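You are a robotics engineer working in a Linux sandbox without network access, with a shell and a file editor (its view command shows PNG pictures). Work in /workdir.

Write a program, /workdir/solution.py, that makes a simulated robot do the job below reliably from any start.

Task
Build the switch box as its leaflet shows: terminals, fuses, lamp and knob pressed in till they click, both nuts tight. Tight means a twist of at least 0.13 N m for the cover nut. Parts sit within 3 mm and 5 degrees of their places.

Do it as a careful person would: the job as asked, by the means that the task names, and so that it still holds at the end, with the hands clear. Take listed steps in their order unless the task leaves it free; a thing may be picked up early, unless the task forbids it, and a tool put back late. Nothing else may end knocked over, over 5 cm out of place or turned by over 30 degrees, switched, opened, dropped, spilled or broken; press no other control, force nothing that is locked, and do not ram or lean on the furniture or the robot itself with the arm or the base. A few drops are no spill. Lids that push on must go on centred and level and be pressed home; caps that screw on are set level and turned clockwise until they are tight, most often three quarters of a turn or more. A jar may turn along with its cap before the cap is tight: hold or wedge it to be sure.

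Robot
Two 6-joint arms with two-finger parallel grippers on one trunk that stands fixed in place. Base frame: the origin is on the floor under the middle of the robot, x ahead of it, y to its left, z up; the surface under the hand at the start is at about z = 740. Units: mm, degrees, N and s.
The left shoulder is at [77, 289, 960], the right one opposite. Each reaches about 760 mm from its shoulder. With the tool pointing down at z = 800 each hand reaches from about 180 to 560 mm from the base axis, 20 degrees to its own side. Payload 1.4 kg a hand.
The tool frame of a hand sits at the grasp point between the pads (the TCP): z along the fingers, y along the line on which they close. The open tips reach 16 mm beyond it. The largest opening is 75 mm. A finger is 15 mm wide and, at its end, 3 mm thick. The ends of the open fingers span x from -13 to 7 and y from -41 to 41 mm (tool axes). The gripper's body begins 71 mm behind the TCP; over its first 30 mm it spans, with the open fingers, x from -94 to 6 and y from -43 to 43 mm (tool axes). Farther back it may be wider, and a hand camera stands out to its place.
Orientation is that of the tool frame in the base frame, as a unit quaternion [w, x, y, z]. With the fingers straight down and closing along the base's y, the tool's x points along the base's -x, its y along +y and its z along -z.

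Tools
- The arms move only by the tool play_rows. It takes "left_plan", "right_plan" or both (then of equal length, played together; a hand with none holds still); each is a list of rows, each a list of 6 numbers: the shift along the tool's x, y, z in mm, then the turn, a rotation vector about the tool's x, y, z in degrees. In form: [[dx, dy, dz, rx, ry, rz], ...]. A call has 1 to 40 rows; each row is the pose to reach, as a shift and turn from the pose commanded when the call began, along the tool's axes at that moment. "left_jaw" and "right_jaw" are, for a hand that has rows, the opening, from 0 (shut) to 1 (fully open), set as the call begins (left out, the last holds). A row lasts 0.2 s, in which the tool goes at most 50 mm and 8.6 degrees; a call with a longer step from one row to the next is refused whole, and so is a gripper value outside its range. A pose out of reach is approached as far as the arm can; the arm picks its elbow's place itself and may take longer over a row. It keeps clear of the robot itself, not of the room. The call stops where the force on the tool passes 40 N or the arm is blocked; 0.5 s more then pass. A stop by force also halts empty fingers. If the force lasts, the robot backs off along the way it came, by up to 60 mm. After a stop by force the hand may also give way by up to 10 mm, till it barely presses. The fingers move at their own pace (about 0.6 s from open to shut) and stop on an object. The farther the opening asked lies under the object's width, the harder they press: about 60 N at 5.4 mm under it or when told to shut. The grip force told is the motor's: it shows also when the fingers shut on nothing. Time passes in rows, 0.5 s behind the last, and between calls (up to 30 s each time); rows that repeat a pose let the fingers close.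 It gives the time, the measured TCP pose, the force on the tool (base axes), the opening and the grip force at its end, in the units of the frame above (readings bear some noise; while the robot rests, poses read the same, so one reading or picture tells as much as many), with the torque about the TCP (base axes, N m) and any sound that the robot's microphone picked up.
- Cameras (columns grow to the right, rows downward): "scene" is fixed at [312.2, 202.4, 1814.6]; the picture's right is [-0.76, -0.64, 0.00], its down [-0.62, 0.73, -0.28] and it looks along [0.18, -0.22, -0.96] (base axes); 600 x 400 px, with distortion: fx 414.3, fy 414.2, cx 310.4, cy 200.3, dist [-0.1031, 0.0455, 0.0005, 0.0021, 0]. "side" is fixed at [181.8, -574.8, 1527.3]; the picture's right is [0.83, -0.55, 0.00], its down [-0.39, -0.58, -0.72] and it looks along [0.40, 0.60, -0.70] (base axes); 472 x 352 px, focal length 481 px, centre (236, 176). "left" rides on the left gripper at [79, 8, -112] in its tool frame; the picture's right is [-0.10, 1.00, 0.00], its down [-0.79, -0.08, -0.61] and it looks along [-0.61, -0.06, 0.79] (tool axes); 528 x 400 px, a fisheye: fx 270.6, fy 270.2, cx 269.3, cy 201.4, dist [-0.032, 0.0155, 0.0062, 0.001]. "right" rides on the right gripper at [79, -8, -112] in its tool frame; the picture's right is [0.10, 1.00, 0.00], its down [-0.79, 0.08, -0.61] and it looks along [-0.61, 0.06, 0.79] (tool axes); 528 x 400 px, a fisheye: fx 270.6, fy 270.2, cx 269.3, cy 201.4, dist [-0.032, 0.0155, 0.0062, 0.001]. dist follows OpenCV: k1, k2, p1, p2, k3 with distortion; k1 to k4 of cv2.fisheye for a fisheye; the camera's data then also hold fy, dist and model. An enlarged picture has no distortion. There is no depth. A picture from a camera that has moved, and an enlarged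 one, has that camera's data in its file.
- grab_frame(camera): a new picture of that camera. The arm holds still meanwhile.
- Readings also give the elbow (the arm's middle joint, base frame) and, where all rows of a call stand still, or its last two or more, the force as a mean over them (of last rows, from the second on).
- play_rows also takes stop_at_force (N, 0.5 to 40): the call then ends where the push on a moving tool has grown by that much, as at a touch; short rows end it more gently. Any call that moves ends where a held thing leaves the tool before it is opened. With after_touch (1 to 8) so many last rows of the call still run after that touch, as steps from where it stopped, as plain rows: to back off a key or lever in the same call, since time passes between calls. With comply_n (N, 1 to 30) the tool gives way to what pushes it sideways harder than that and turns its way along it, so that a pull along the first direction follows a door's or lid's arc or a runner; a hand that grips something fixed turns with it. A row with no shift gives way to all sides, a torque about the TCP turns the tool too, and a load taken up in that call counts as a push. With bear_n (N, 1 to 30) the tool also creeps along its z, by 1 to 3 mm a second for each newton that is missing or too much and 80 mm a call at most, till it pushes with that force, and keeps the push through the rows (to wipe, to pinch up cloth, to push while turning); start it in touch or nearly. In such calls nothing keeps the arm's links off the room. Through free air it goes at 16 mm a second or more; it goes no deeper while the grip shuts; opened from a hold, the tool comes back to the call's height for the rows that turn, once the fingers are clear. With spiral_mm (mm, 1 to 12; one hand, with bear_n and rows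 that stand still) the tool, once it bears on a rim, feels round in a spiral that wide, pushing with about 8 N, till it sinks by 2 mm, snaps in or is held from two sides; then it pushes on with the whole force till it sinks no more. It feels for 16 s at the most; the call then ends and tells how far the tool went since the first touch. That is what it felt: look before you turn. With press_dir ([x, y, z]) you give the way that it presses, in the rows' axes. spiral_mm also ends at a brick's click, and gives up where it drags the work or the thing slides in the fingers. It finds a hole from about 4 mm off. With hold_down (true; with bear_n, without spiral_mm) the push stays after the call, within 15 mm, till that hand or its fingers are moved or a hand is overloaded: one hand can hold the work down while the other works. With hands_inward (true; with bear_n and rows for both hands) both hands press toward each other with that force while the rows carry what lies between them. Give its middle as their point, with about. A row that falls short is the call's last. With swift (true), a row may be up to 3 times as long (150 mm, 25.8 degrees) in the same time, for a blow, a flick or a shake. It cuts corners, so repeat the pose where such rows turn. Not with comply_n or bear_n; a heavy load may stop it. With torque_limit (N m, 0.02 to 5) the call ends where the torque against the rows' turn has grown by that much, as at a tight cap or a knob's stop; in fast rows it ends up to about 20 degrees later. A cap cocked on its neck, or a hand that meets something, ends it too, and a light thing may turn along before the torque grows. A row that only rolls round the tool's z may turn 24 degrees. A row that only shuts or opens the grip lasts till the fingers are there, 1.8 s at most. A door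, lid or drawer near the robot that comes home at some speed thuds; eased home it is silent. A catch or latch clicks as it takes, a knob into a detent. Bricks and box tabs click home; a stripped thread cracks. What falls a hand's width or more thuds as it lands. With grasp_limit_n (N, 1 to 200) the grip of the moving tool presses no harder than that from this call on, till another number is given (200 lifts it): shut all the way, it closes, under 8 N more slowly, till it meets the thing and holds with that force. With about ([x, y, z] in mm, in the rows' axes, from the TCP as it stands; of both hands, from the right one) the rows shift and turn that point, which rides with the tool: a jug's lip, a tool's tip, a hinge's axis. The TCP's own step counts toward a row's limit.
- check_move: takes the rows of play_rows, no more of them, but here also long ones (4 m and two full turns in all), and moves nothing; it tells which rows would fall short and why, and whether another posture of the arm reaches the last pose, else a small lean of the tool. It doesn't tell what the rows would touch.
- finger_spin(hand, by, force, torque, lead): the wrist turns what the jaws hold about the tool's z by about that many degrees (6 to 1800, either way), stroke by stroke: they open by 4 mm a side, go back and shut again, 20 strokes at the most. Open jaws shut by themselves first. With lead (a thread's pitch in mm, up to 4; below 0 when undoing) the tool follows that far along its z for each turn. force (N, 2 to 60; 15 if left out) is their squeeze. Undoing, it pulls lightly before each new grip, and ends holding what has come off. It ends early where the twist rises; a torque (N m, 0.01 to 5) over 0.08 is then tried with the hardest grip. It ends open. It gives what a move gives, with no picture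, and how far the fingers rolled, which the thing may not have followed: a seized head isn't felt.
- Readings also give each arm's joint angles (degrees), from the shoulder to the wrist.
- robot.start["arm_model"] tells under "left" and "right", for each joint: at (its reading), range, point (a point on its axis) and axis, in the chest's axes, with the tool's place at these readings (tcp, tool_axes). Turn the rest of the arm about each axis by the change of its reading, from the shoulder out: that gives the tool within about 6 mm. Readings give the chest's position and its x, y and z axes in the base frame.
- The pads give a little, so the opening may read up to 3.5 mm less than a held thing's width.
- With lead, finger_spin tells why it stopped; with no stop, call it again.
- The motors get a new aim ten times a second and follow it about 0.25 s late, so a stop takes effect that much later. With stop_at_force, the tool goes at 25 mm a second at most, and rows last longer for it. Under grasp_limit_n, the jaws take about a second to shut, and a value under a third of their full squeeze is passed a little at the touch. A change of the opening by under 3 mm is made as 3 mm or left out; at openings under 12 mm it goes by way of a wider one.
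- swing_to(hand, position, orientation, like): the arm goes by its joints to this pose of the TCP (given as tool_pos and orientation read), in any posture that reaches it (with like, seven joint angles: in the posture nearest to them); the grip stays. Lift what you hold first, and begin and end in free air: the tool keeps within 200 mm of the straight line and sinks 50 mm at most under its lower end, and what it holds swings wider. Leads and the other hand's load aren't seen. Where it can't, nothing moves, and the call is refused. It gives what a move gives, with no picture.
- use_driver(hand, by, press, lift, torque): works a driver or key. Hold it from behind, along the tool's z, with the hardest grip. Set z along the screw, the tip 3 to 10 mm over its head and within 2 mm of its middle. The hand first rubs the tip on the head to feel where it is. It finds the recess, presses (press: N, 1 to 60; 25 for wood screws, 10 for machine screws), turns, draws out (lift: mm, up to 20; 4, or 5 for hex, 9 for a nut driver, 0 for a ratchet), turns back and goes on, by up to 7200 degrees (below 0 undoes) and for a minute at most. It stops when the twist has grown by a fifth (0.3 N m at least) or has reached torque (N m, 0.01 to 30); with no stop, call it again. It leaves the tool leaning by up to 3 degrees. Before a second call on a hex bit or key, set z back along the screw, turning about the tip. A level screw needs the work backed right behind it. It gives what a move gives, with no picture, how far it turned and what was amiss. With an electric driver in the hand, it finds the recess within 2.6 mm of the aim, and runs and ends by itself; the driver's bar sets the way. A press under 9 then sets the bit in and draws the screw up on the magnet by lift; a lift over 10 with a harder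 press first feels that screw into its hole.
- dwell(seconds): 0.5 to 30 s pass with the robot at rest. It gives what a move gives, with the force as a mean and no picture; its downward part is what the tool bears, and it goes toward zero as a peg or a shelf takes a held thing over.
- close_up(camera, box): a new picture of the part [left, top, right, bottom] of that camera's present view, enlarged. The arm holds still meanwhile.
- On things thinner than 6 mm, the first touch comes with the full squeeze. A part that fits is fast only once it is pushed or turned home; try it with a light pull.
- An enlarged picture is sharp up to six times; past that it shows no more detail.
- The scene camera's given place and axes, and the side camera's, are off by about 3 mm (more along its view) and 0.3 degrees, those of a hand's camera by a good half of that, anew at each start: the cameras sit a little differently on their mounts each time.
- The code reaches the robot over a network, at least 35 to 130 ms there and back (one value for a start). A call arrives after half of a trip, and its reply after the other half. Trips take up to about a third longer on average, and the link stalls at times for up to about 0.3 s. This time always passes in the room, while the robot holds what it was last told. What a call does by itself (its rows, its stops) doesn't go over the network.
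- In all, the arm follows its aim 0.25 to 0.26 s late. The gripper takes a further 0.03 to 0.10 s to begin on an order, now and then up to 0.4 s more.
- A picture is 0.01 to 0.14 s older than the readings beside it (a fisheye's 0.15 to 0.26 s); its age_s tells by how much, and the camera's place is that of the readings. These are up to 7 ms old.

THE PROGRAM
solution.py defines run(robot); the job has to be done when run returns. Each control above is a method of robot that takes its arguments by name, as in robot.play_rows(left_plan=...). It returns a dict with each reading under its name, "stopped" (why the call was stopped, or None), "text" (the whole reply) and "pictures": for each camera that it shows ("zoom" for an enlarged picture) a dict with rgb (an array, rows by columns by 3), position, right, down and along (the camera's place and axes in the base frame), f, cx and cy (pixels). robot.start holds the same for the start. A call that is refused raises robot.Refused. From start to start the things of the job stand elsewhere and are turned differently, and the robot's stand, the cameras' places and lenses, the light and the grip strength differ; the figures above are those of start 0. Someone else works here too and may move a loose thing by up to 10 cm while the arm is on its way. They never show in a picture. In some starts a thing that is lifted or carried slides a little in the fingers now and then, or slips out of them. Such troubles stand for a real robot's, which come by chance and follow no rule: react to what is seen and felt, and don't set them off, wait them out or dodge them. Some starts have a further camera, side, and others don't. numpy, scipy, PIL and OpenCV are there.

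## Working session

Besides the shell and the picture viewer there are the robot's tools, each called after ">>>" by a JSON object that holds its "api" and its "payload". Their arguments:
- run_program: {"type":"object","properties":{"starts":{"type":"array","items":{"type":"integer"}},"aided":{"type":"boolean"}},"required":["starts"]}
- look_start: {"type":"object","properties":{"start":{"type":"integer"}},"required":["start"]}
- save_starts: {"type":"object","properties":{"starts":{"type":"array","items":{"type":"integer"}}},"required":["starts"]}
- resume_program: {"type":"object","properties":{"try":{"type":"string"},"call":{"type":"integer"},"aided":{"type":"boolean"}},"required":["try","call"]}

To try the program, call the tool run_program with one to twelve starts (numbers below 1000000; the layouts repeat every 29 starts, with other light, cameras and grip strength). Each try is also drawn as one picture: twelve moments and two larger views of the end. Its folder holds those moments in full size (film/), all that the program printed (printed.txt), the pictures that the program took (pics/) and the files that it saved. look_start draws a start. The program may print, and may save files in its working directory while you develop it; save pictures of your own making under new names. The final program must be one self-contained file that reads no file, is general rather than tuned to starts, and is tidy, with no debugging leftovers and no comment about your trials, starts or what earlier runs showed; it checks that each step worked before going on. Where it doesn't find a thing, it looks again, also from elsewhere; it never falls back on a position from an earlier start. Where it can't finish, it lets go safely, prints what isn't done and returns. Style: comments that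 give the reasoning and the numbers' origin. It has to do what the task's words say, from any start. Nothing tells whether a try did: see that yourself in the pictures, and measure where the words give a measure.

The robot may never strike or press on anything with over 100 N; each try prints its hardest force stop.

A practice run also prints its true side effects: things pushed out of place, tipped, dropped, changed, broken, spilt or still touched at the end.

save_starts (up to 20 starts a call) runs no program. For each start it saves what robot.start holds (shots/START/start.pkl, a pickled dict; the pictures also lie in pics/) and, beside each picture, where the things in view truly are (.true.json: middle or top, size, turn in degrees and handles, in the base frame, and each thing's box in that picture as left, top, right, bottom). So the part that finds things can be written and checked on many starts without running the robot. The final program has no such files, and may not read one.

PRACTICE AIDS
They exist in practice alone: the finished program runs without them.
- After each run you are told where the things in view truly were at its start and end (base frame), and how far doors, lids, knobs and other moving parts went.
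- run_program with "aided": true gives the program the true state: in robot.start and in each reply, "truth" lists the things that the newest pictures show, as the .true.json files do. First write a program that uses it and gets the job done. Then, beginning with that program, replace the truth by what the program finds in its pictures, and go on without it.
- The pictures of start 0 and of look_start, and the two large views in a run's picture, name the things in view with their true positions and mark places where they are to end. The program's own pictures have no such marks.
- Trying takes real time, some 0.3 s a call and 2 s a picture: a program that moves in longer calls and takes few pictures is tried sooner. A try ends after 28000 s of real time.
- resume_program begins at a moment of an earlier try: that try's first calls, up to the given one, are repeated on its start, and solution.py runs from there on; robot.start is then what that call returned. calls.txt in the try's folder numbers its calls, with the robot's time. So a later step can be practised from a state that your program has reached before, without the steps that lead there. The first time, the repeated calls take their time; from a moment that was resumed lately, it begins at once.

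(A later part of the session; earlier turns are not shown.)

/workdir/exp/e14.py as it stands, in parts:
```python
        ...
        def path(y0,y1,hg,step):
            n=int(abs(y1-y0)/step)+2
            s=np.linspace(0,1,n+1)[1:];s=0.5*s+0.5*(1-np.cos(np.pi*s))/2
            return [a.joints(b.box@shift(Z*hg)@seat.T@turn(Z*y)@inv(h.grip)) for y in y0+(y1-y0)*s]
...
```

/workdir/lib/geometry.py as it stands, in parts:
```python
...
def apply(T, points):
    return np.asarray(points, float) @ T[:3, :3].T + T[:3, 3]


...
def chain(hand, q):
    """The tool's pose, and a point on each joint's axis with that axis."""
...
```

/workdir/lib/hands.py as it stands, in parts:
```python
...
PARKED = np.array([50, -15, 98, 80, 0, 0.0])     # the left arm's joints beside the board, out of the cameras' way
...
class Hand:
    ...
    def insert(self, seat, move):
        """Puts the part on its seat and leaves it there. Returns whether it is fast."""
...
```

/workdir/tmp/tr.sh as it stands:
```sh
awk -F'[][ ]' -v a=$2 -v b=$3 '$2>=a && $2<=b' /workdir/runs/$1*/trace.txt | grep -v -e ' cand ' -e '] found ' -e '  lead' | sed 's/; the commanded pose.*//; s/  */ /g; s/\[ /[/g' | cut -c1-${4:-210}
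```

View /workdir/runs/036_start46/film.png

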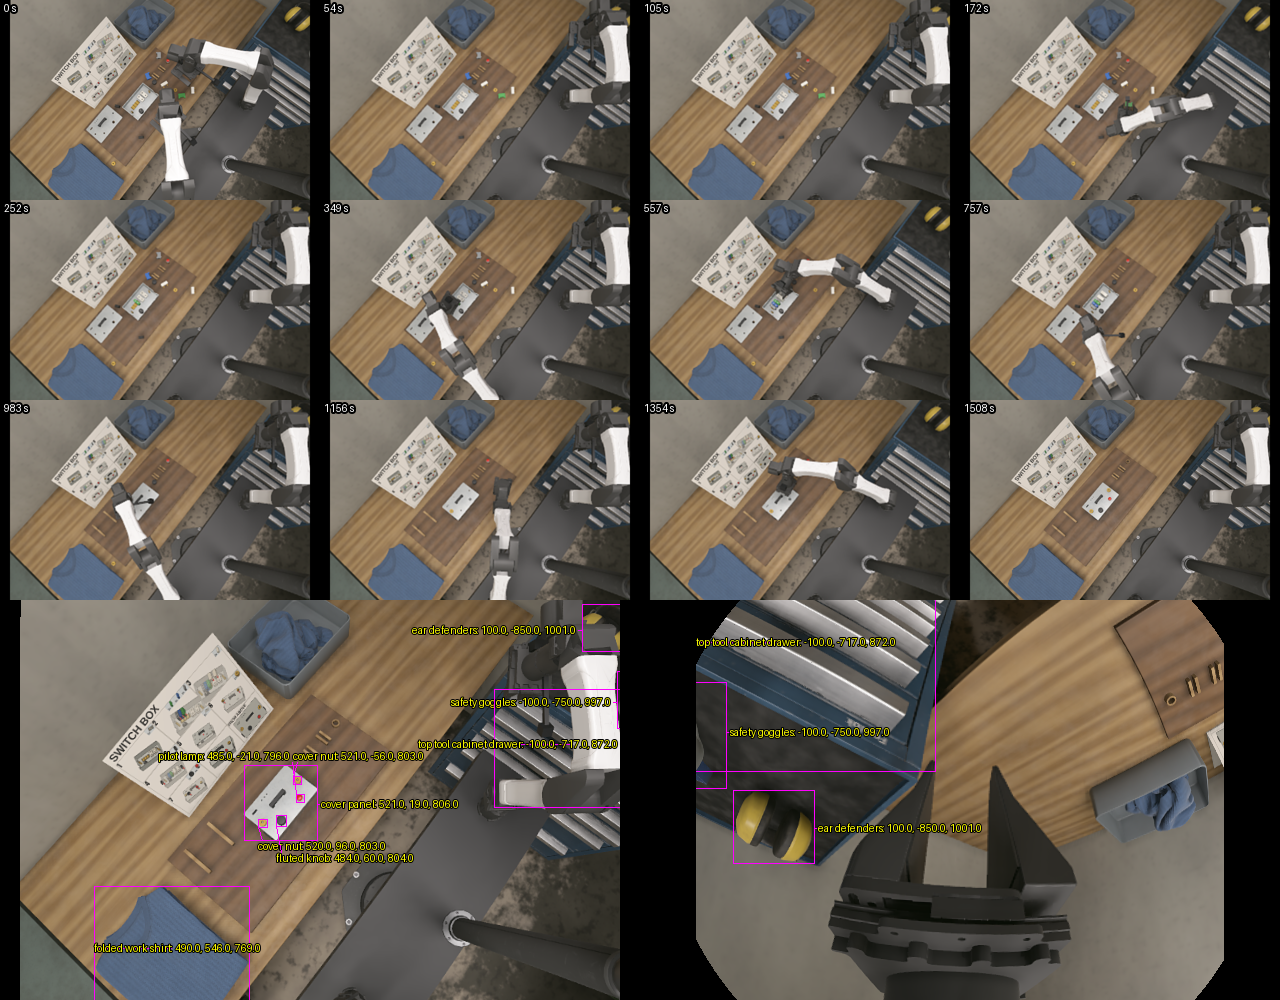

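```bash
cd /workdir; sed -i 's#/workdir/runs/$1\*/trace.txt#$(ls -d /workdir/runs/$1* | head -1)/trace.txt#' tmp/tr.sh; grep "\] found" runs/036_start46/trace.txt | cut -c1-150 | sed -n '1,22p' | grep -e green -e fuse; tmp/tr.sh 036_start46 45 52 200; tmp/tr.sh 036_start46 285 296 200; python3 - <<'E'
import sys;sys.path.insert(0,'lib')
from hands import *
np.set_printoptions(precision=0,suppress=True)
q=PARKED*[-1,1,1,1,1,1];T,pts,ax=chain('right',q);s=apply(T,SKIN+SKIN_OPENING*75);print(pts,T[:3,3],s.min(0),s.max(0))
E
```

```text
[21 33s] found green terminal 1.22 0.91 [ 359.05 -163.79  747.     -0.      1.     -0.  ] [0.91] 
[21 33s] found fuse carrier 0.93 0.77 [ 324.62 -232.46  749.     -0.      1.     -0.  ] [0.74 0.77] 
[21 33s] found fuse carrier 0.89 0.74 [ 478.   -152.77  761.     -0.      1.      0.  ] [0.74] 
[67 140s] found green terminal 1.18 0.86 [ 357.99 -160.58  759.     -0.      1.     -0.  ] [0.86] 
[67 140s] found fuse carrier 0.91 0.76 [ 324.63 -232.49  749.     -0.      1.     -0.  ] [0.75 0.76] 
[67 140s] found fuse carrier 0.90 0.75 [ 478.01 -152.68  761.     -0.      1.      0.  ] [0.75] 
[45 90s] learn right 1 1473 0.90 0.96 [0.6 0.07 -0.55 -0.07 -0.04 -0.01] #13
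[45 90s] CKPT 45 green terminal t= 78.60 
[45 92s] PLAN green terminal inf [] 
[45 93s] PLAN shove green terminal left [352.92 -118.28 763.12] [352.92 -156.28 763.12] [0.38 -0.59 -0.71] [0.75 -0.24 0.61] 
[46 100s] play r 33 [-49.79 -15.9 98.02 80.12 -0.19 -0. ] [-0.55 -0.61 0.61 0.57 0.78 0.5 ] [2.3 -0.2 1.6] 75.00 
[48 104s] play l 29 [-56.18 31.11 114.16 -12.17 1.81 -52. ] [-4.17 2.74 1.39 -3.69 0.48 -2.43] [-0.5 -0.2 1.6] 12.30 
[49 106s] play l 7 [-59.92 32.78 114.87 -15.01 1.79 -53.9 ] [-0.42 1.08 0.68 -0.85 0.5 -0.52] [-0.1 0.1 1.5] 12.30 
[50 107s] refit green terminal 213 0.23 9.66 [361.76 -175.34 748.39] [2.7 -11.55 1.39] [-128.2 -126.32 0. ] [-41.22 -16.5 -25.09 -17.99 -35.29 -12.97 -12.91 -24.42] #14
[50 107s] TROUBLE green terminal the green terminal is not where it was 
[51 111s] play l 29 [45.91 -14.15 99.11 77.26 0.01 -1.7 ] [4.38 -2.26 -1.93 3.38 -0.62 2.2 ] [0.4 -0.4 -2.7] 12.30 
[52 113s] play l 7 [50.19 -15.82 98.48 79.9 -0.21 -0.2 ] [0.1 -0.6 -1.3 0.73 -0.4 0.7 ] [0.9 -0.8 -2.2] 12.30 
[285 700s] refit fuse carrier 72 0.85 4.28 [534.07 -2.46 773.92] [-0.53 0.27 -0.48] [0.06 -0.39 -0.35] [28.22 28.22 14.06 14.42 3.94 23.39 16.7 23.4 ] #61
[285 700s] INSPECT fuse carrier [0.53 -0.26 -0.48 -0.06 0.39 -0.35] 0.85 
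[285 700s] truth 
[285 700s] CKPT 285 fuse carrier t= 585.10 
[285 702s] PLAN fuse carrier 4.09 ['r w18 d4.0 CD5>CD5 (0.0,0.0)@-127,-290,9', 'r w42 d1.5 CD50>BD40 (0.0,0.1)@37,-234,16', 'r w18 d1.5 CD25>CD25 (0.0,0.2)'] 
[287 708s] play r 34 [10.1 16.14 126.01 35.78 -3.7 -59. ] [-0.22 0.84 0.45 0.52 -0.45 -0.32] [-0.6 1. 1.8] 32.20 
[288 709s] refit fuse carrier 162 0.89 0.80 [323.62 -230.83 748.62] [-1.01 1.66 -0.38] [-0.35 0.35 0.39] [51.48 51.4 17.01 17.02 -14.56 -6.05 -7.2 -6.93] #62
[289 711s] play r 9 [10.49 21.9 128.4 28. -3.51 -59. ] [0.41 0.89 0.44 -0.48 0.66 -0.32] [1.2 -0.7 2.1] 32.20 
[289 711s] settle 0 [-0.93 1.26 0.05 -0.01 0.05 0.19] 
[290 712s] play r 3 [10.4 21.86 128.38 28.01 -2.8 -58.6 ] [0.09 -0.14 -0.14 -0.07 0.73 0.55] [-0.5 -0.2 -0.3] 32.20 
[290 712s] settle 1 [-0.4 -0.01 -0.05 -0.32 -0.02 -0.01] 
[291 714s] play r 9 [10.79 25.81 129.68 23.19 -3.61 -59. ] [0.38 0.73 0.23 -0.32 -0.66 -0.43] [-0.7 -0.2 1.2] 32.20 
[291 714s] settle 0 [-0.27 0.33 1.12 0.04 -0.1 0.03] 
[292 715s] play r 3 [10.68 24.78 129.7 23.11 -3.21 -58.9 ] [0.11 -0.93 -0.17 0.04 0.6 0.49] [1.7 0.1 -2.6] 32.20 
[292 715s] settle 1 [-0.2 -0.11 -0.77 -0.14 0.22 -0.02] 
[292 715s] at grasp [-1.66 -0.45 -1.55 -0.34 0.55 -0.04] 
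[293 716s] play r 1 [10.74 24.79 129.66 23.18 -3.27 -58.91] [0.05 -0.94 -0.14 -0.03 0.67 0.5 ] [-0.1 -1.2 -1.6] 0.00 
[293 716s] shut 0.00 43.40 
[294 717s] play r 1 [10.69 24.77 129.69 23.1 -3.2 -58.9 ] [0.1 -0.92 -0.16 0.04 0.59 0.49] [2.1 0.1 -1.6] 31.90 
[294 717s] TROUBLE fuse carrier the fingers miss the fuse carrier 
[295 717s] play r 2 [10.6 24.79 129.7 23.11 -3.3 -58.9 ] [0.09 -0.22 -0.18 -0.04 0.07 0.01] [-0.3 0. 0. ] 31.90 
[296 719s] play r 11 [10.57 15.11 125.88 36.08 -3.32 -58.9 ] [0.13 -0.92 -0.77 0.42 0.09 0.01] [-0.2 -0.8 -3.1] 31.90 
[[  60. -300.  960.]
 [  73. -315.  960.]
 [  29. -263. 1215.]
 [ 181. -444. 1304.]
 [ 194. -460. 1234.]
 [ 194. -460. 1234.]] [ 199. -465. 1062.] [  98. -564. 1045.] [ 296. -351. 1276.]
```

```bash
cd /workdir && ls && wc -l lib/*.py && cat build.py && cat exp/dev.py
```

```text
build.py
exp
lib
lib_ctx10
lib_ctx4
lib_ctx5
lib_ctx7
lib_ctx9
pics
runs
shots
solution.py
src
start0
tmp
trace.txt
   270 lib/arm.py
    46 lib/devtools.py
   207 lib/finding.py
   169 lib/geometry.py
   520 lib/hands.py
   217 lib/job.py
   216 lib/models.py
   136 lib/shapes.py
   382 lib/things.py
    55 lib/tracing.py
   215 lib/vision.py
  2433 total
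"""Joins lib/*.py into one file. `build.py` writes the final solution.py; `build.py FILE` writes it there."""
import re,sys
HEAD=open('/workdir/lib/head.txt').read()
out=[]
for m in 'geometry shapes models vision arm things finding hands job'.split():
    L=open(f'/workdir/lib/{m}.py').read().split('\n')
    L=[l for l in L if not re.match(r'\s*(trace\(|checkpoint\(|from tracing|from \w+ import \*|move\.costs)',l)]
    out.append('\n'.join(L).strip('\n'))
s=HEAD+'\n\n\n'.join(out)+'\n'
s=re.sub(r'( +)move = (Move\(.*\))\n +return move\n',r'\1return \2\n',s)
compile(s,'solution','exec')
assert 'trace' not in s and 'devtools' not in s
open(sys.argv[1] if len(sys.argv)>1 else '/workdir/solution.py','w').write(s);print(len(s.split('\n')),'lines')
import sys;sys.path.insert(0,'/workdir/lib')
import job,hands,tracing,numpy as np
from tracing import *
RESUME=None      # (run folder, call)
NUTS=True
HIDE=False
def truth(name):
    t=S['robot'].truth
    if not t: return ''
    t=t if isinstance(t,list) else t['things']
    return [(x['centre'],x['foot_top_z'],x['yaw'],x['tilt']) for x in t if x['name'] in (name,'switch box') and x['centre'][2]>768 and abs(x['centre'][0]-520)<70]
insp=hands.Hand.inspect
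def inspect(self,part,seat,move):
    h=insp(self,part,seat,move);trace('   truth',truth(part.name));return h
hands.Hand.inspect=inspect
if not NUTS:
    fin=job.Job.finish
    def finish(self,seat,move,fast):
        if seat.fastening!='thread': return fin(self,seat,move,fast)
        self.use(move.arm).inspect(move.part,seat,move);move.part.done=True;return True
    job.Job.finish=finish
if HIDE:
    seek=job.Job.seek
    def hidden(self):
        job.Job.seek=seek;old=[p.T for p in self.bench.parts]
        for p in self.bench.parts:
            if p is not self.bench.cover: p.T=None
        seek(self)
        for p,T in zip(self.bench.parts,old): trace('HAND-FOUND',p.name,None if p.T is None else p.T[:3,3],T[:3,3]);p.T=T
    job.Job.seek=hidden
def run(robot):
    if not RESUME: return job.run(Counting(robot))
    j=restore(robot,*RESUME);j.troubles=job.Mishap,job.Blocked,robot.Refused
    n=sum(p.done for p in j.bench.parts);j.steps=j.steps[len(j.steps)-12+n:];j.prepare=lambda:None
    job.Job,J=(lambda robot:j),job.Job
    tracing.checkpoint0=tracing.checkpoint
    def ck(o,tag):
        job.Job=J;p=o.__dict__.pop('prepare',None);tracing.checkpoint(o,tag)
    job.checkpoint=ck
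    job.run(S['robot'])
```

```bash
cd /workdir && cat lib/head.txt lib/geometry.py lib/shapes.py
```

```text
"""Builds the switch box as its leaflet shows, with two soft arms and their cameras.

The parts are found by their colours and edges in the scene camera's picture. The readings of the arms are
some millimetres and degrees off, so each hand learns where it truly is from pictures of the box. A planner
picks the hand and grasp for each part, and lays the part down to take it anew where one grasp won't do.
Each part is lined up by sight, pressed or screwed home, and looked at before the next one is fetched.
"""
import functools
import itertools

import cv2
import numpy as np
from scipy.spatial import ConvexHull
from scipy.spatial.transform import Rotation
from tracing import trace, checkpoint

# ----------------------------------------------------------------------------------------------------
# Geometry. Poses are 4 x 4 matrices, lengths are in mm and angles in degrees.
# ----------------------------------------------------------------------------------------------------

X, Y, Z = np.eye(3)


def rot(vector):
    """The rotation matrix of a rotation vector."""
    return cv2.Rodrigues(np.radians(np.asarray(vector, float)))[0]


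def rvec(R):
    return Rotation.from_matrix(R[:3, :3]).as_rotvec(degrees=True)


def frame(R=np.eye(3), p=(0, 0, 0)):
    T = np.eye(4)
    T[:3, :3], T[:3, 3] = R, p
    return T


def shift(p):
    return frame(p=p)


def turn(vector, about=(0, 0, 0)):
    R = rot(vector)
    return frame(R, about - R @ about)


def inv(T):
    return frame(T[:3, :3].T, -T[:3, :3].T @ T[:3, 3])


def apply(T, points):
    return np.asarray(points, float) @ T[:3, :3].T + T[:3, 3]


def twist(v):
    """A pose from a shift and a rotation vector."""
    return frame(rot(v[3:]), v[:3])


def untwist(T):
    return np.r_[T[:3, 3], rvec(T)]


def norm(v):
    return np.linalg.norm(v, axis=-1)


def unit(v):
    v = np.asarray(v, float)
    return v / np.maximum(norm(v), 1e-9)[..., None]


def angle(a, b):
    return np.degrees(np.arccos(np.clip(unit(a) @ unit(b), -1, 1)))


def between(A, B, share):
    return frame(A[:3, :3] @ rot(share * rvec(inv(A) @ B)), A[:3, 3] + share * (B - A)[:3, 3])


def rectangle(x0, x1, y0, y1, cut=0.0):
    """The outline of a rectangle, its corners cut off by `cut`."""
    if not cut:
        return [(x0, y0), (x1, y0), (x1, y1), (x0, y1)]
    return [(x0 + cut, y0), (x1 - cut, y0), (x1, y0 + cut), (x1, y1 - cut),
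            (x1 - cut, y1), (x0 + cut, y1), (x0, y1 - cut), (x0, y0 + cut)]


# ----------------------------------------------------------------------------------------------------
# Kinematics, with the link lengths of robot.start["arm_model"]. The joints are taken as azimuth,
# shoulder, elbow, wrist pitch, wrist yaw and roll, with the same signs for both arms.
# ----------------------------------------------------------------------------------------------------

SIDE = {'left': 1, 'right': -1}
BASE = {hand: np.array([60.0, 300.0 * side, 960.0]) for hand, side in SIDE.items()}
SHOULDER_OUT, UPPER_ARM, FOREARM, WRIST = 20.0, 264.0, np.array([245.0, 0.0, 60.0]), 74.0
TCP = np.array([44.0, 0.0, 166.3])             # from the wrist's middle, in the tool's axes
DOWN = np.diag([-1.0, 1.0, -1.0])              # the tool's axes with the fingers straight down
# The arm model's ranges, cut to the room ahead. The arm is straight at an elbow of 14 and stops following at 27.
JOINT_LOW = np.array([-100, -60, 27, -88, -88, -118.0])
JOINT_HIGH = np.array([100, 110, 158, 88, 88, 118.0])


def chain(hand, q):
    """The tool's pose, and a point on each joint's axis with that axis."""
    R = rot(Z * q[0])
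    points, axes = [BASE[hand]], [Z]
    for link, bend in ((X * SHOULDER_OUT, q[1]), (Z * UPPER_ARM, q[2] - 90), (FOREARM, q[3] - 90)):
        points.append(points[-1] + R @ link)
        axes.append(R[:, 1])
        R = R @ rot(Y * bend)
    points += [points[-1] - R[:, 2] * WRIST] * 2
    axes.append(R[:, 0])
    R = R @ rot(X * q[4])
    axes.append(R[:, 2])
    R = R @ rot(Z * q[5]) @ DOWN
    return frame(R, points[-1] + R @ TCP), np.array(points), np.array(axes)


def fk(hand, q):
    return chain(hand, q)[0]


def jacobian(hand, q, point=(0, 0, 0)):
    """Shift of a point of the tool and turn of the tool, in the base's axes, for a degree of each joint."""
    T, points, axes = chain(hand, q)
    return np.vstack([np.radians(np.cross(axes, apply(T, point) - points)).T, axes.T])


def ik(hand, T):
    """The joints for one tool pose or an array of them. Out of reach, the elbow comes out straight."""
    R = T[..., :3, :3]
    wrist = T[..., :3, 3] - R @ TCP - BASE[hand]
    azimuth = np.arctan2(wrist[..., 1], wrist[..., 0])
    c, s = np.cos(azimuth)[..., None], np.sin(azimuth)[..., None]
    R = R @ DOWN
    out, across = c * R[..., 0, :] + s * R[..., 1, :], c * R[..., 1, :] - s * R[..., 0, :]
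    pitch = np.arctan2(out[..., 2], R[..., 2, 2])
    x = norm(wrist[..., :2]) - SHOULDER_OUT + WRIST * np.sin(pitch)
    z = wrist[..., 2] + WRIST * np.cos(pitch)
    fore = norm(FOREARM)
    bend = np.arccos(np.clip((x * x + z * z - UPPER_ARM ** 2 - fore ** 2) / (2 * UPPER_ARM * fore), -1, 1))
    shoulder = np.arctan2(x, z) - np.arctan2(fore * np.sin(bend), UPPER_ARM + fore * np.cos(bend))
    elbow = bend + np.arctan2(FOREARM[2], FOREARM[0])
    yaw, roll = np.arcsin(np.clip(-across[..., 2], -1, 1)), np.arctan2(across[..., 0], across[..., 1])
    return np.degrees(np.stack([azimuth, shoulder, elbow, np.pi + pitch - shoulder - elbow, yaw, roll], axis=-1))


def joint_room(q):
    """How far the nearest joint is from its limit. Near straight, the elbow's degrees are worth less."""
    return np.minimum((q - JOINT_LOW) * [1, 1, 0.3, 1, 1, 1], JOINT_HIGH - q).min(axis=-1)


def pointing(p, yaw=0.0, lean=0.0):
    """A tool pose: fingers down, then leaning away from the robot and turned about the vertical."""
    return frame(rot(Z * yaw) @ rot(-Y * lean) @ DOWN, p)


def weight_torques(hand, q):
    """Rough torques (N m) of the links' weights on the joints; only their pattern matters."""
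    T, points, axes = chain(hand, q)
    masses = np.array([0, 1.2, 1.0, 0.45, 0.4, 0.7])
    middles = np.vstack([(points[:5] + points[1:]) / 2, points[5] + T[:3, 2] * 75])
    return np.array([np.cross(masses[j:] @ (middles[j:] - points[j]), -Z * 9.81e-3) @ axes[j] for j in range(6)])


def adjoint(T):
    """Takes a twist in the frame T into the frame that T is given in."""
    R = T[:3, :3]
    return np.block([[R, np.radians(np.cross(T[:3, 3], R.T)).T], [np.zeros((3, 3)), R]])


def spread_in(T, deviations):
    """The covariance, in a part's frame, of a twist with these deviations in the frame T (given in the part's)."""
    return adjoint(T) @ np.diag(np.square(deviations)) @ adjoint(T).T
from geometry import *

# ----------------------------------------------------------------------------------------------------
# Shapes
# ----------------------------------------------------------------------------------------------------


class Shape:
    """A thing as convex solids (to hide and to collide) and as edges (to be found in pictures)."""

    def __init__(self, step):
        self.step = step
        self.hulls, self.rods, self.soft, self.rounding, self.tones = [], [], [], {}, {}
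        self.points, self.tangents = np.zeros((0, 3)), np.zeros((0, 3))

    def paint(self, tone):
        """Gives the solid that was added last a colour of its own."""
        self.tones[len(self.hulls) - 1] = tone

    def add_edge(self, points, tangents):
        self.points = np.vstack([self.points, points])
        self.tangents = np.vstack([self.tangents, tangents])

    def line(self, *corners):
        for a, b in zip(np.array(corners[:-1], float), np.array(corners[1:], float)):
            n = max(1, round(norm(b - a) / self.step - 0.13))
            self.add_edge(a + np.outer((np.arange(n) + 0.5) / n, b - a), np.tile(unit(b - a), (n, 1)))

    def circle(self, x, y, z, r):
        a = np.linspace(0, 2 * np.pi, max(12, int(2 * np.pi * r / self.step)), endpoint=False)
        self.add_edge(np.c_[x + r * np.cos(a), y + r * np.sin(a), z + 0 * a], np.c_[-np.sin(a), np.cos(a), 0 * a])

    def prism(self, outline, axis, low, high, edges='lhs'):
        """A convex outline drawn out along an axis, with edges at its (l)ow end, (h)igh end and (s)ides."""
        ends = [np.insert(np.array(outline, float), axis, v, axis=1) for v in (low, high)]
        self.hulls.append(np.vstack(ends))
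        for key, ring in zip('lh', ends):
            if key in edges:
                self.line(*ring, ring[0])
        if 's' in edges:
            for a, b in zip(*ends):
                self.line(a, b)

    def block(self, x0, x1, y0, y1, z0, z1, edges='lhs', cut=0.0):
        self.prism(rectangle(x0, x1, y0, y1, cut), 2, z0, z1, edges)

    def soft_block(self, low, high, r):
        """A block whose edges are rounded with radius r."""
        self.block(*np.c_[low, high].ravel(), '')
        self.rounding[len(self.hulls) - 1] = 0.35 * r
        middle, half, axes = np.add(low, high) / 2, np.subtract(high, low) / 2 - r, np.eye(3)
        for k, a, b in itertools.product(range(3), (-1, 1), (-1, 1)):
            a, b = a * axes[k - 1], b * axes[k - 2]
            for t in np.linspace(-half[k], half[k], round(2 * half[k] / self.step - 0.13) + 2)[1:-1]:
                self.soft.append([middle + (a + b) * half + t * axes[k], axes[k], a * r, b * r])

    def rod(self, x, y, r, z0, z1, edges='lhs', ribs=0.0):
        """A rod along z. Ribs stand out by so much, and make its outline wider."""
        a = np.arange(12) * np.pi / 6
        self.prism(np.c_[x + r * np.cos(a), y + r * np.sin(a)], 2, z0, z1, '')
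        for key, z in zip('lh', (z0, z1)):
            if key in edges:
                self.circle(x, y, z, r)
        if 's' in edges:
            self.rods.append((x, y, r + ribs, z0, z1))

    def dome(self, r, z0, z1, rounding):
        """A rod round the z axis whose upper edge is rounded."""
        self.rods.append((0, 0, r, z0, z1 - rounding))
        outs = np.array([rot(Z * a) @ X for a in np.arange(0, 360, 360 / int(2 * np.pi * r / self.step))])
        self.soft += [[out * (r - rounding) + Z * (z1 - rounding), np.cross(Z, out), out * rounding, Z * rounding]
                      for out in outs]
        rings = ((r, z0), (r, z1 - rounding), (r - 0.3 * rounding, z1 - 0.3 * rounding), (r - rounding, z1))
        self.hulls.append(np.array([rot(Z * a) @ (x, 0, z) for x, z in rings for a in range(0, 360, 30)]))

    def done(self):
        faces = [np.unique(ConvexHull(h).equations.round(5), axis=0) for h in self.hulls]
        most = max(len(f) for f in faces)
        self.planes = np.array([np.vstack([f] + [f[:1]] * (most - len(f))) for f in faces], np.float32)
        self.rounding = np.array([[self.rounding.get(i, 0)] for i in range(len(faces))], np.float32)
        self.corners = np.vstack(self.hulls)
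        self.low, self.high = self.corners.min(axis=0), self.corners.max(axis=0)
        self.soft = np.reshape(self.soft, (-1, 4, 3))
        return self

    def edges(self, eye, shading):
        """Points and tangents of all edges, with the outlines of round parts as seen from `eye`."""
        points, tangents = [self.points], [self.tangents]
        if len(self.soft):
            # A rounded edge shows where the view grazes it; a tight one also by its shading, between two faces.
            core, along, a, b = self.soft.transpose(1, 0, 2)
            facing = [((eye - core - n) * n).sum(axis=1) > 0 for n in (a, b)]
            graze = unit(np.cross(along, eye - core))
            graze *= np.sign((graze * (a + b)).sum(axis=1, keepdims=True))
            out = np.where((facing[0] != facing[1])[:, None], graze, unit(a + b) * (shading & (norm(a) < 2))[:, None])
            points.append(core + out * norm(a)[:, None])
            tangents.append(along)
        for x, y, r, z0, z1 in self.rods:
            n = max(2, round((z1 - z0) / self.step - 0.13))
            z = z0 + (np.arange(n) + 0.5) / n * (z1 - z0)
            toward = np.arctan2(eye[1] - y, eye[0] - x)
            aside = np.arccos(r / max(np.hypot(eye[0] - x, eye[1] - y), r))
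            for a in (toward - aside, toward + aside):
                points.append(np.c_[x + r * np.cos(a) + 0 * z, y + r * np.sin(a) + 0 * z, z])
                tangents.append(np.tile(Z, (n, 1)))
        return np.vstack(points), np.vstack(tangents)

    def hides(self, points, eye, grow=-0.12):
        """Which points the solids, grown by `grow`, hide from `eye`."""
        normal, offset = self.planes[..., :3], self.planes[..., 3] + self.rounding - np.float32(grow)
        start = (normal @ eye.astype(np.float32) + offset)[..., None]
        rate = normal @ (points - eye).astype(np.float32).T
        t = -start / np.where(np.abs(rate) < 1e-6, np.float32(1e-6), rate)
        enter = np.where(rate <= -1e-6, t, 0).max(axis=1)
        leave = np.where(rate > -1e-6, t, 1).min(axis=1)
        return (enter < np.minimum(leave, 1)).any(axis=0)

    def distance(self, points):
        """Each point's distance from the nearest solid (below 0 inside; too small off corners)."""
        heights = self.planes[..., :3] @ np.asarray(points, np.float32).T + self.planes[..., 3:]
        return heights.max(axis=1).min(axis=0)

    def top(self, points):
        """The height of the highest solid over or under each point (-inf beside them all)."""
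        sides = self.planes[..., :2] @ np.asarray(points, np.float32)[:, :2].T + self.planes[..., 3:]
        up = self.planes[..., 2:3]
        z = np.where(up > 0.01, -sides / np.maximum(up, 0.01), np.inf).min(axis=1)
        return np.where((sides + up * z[:, None]).max(axis=1) < 0.05, z, -np.inf).max(axis=0)

    def skin(self):
        """Points on the solids' edges, at most 4 mm apart."""
        pairs = [h[list(pair)] for h in self.hulls for face in ConvexHull(h).simplices
                 for pair in itertools.combinations(face, 2)]
        points = np.vstack([np.linspace(a, b, int(norm(b - a) / 4) + 2) for a, b in pairs])
        return points[np.unique((points / 2).round(), axis=0, return_index=True)[1]]
```

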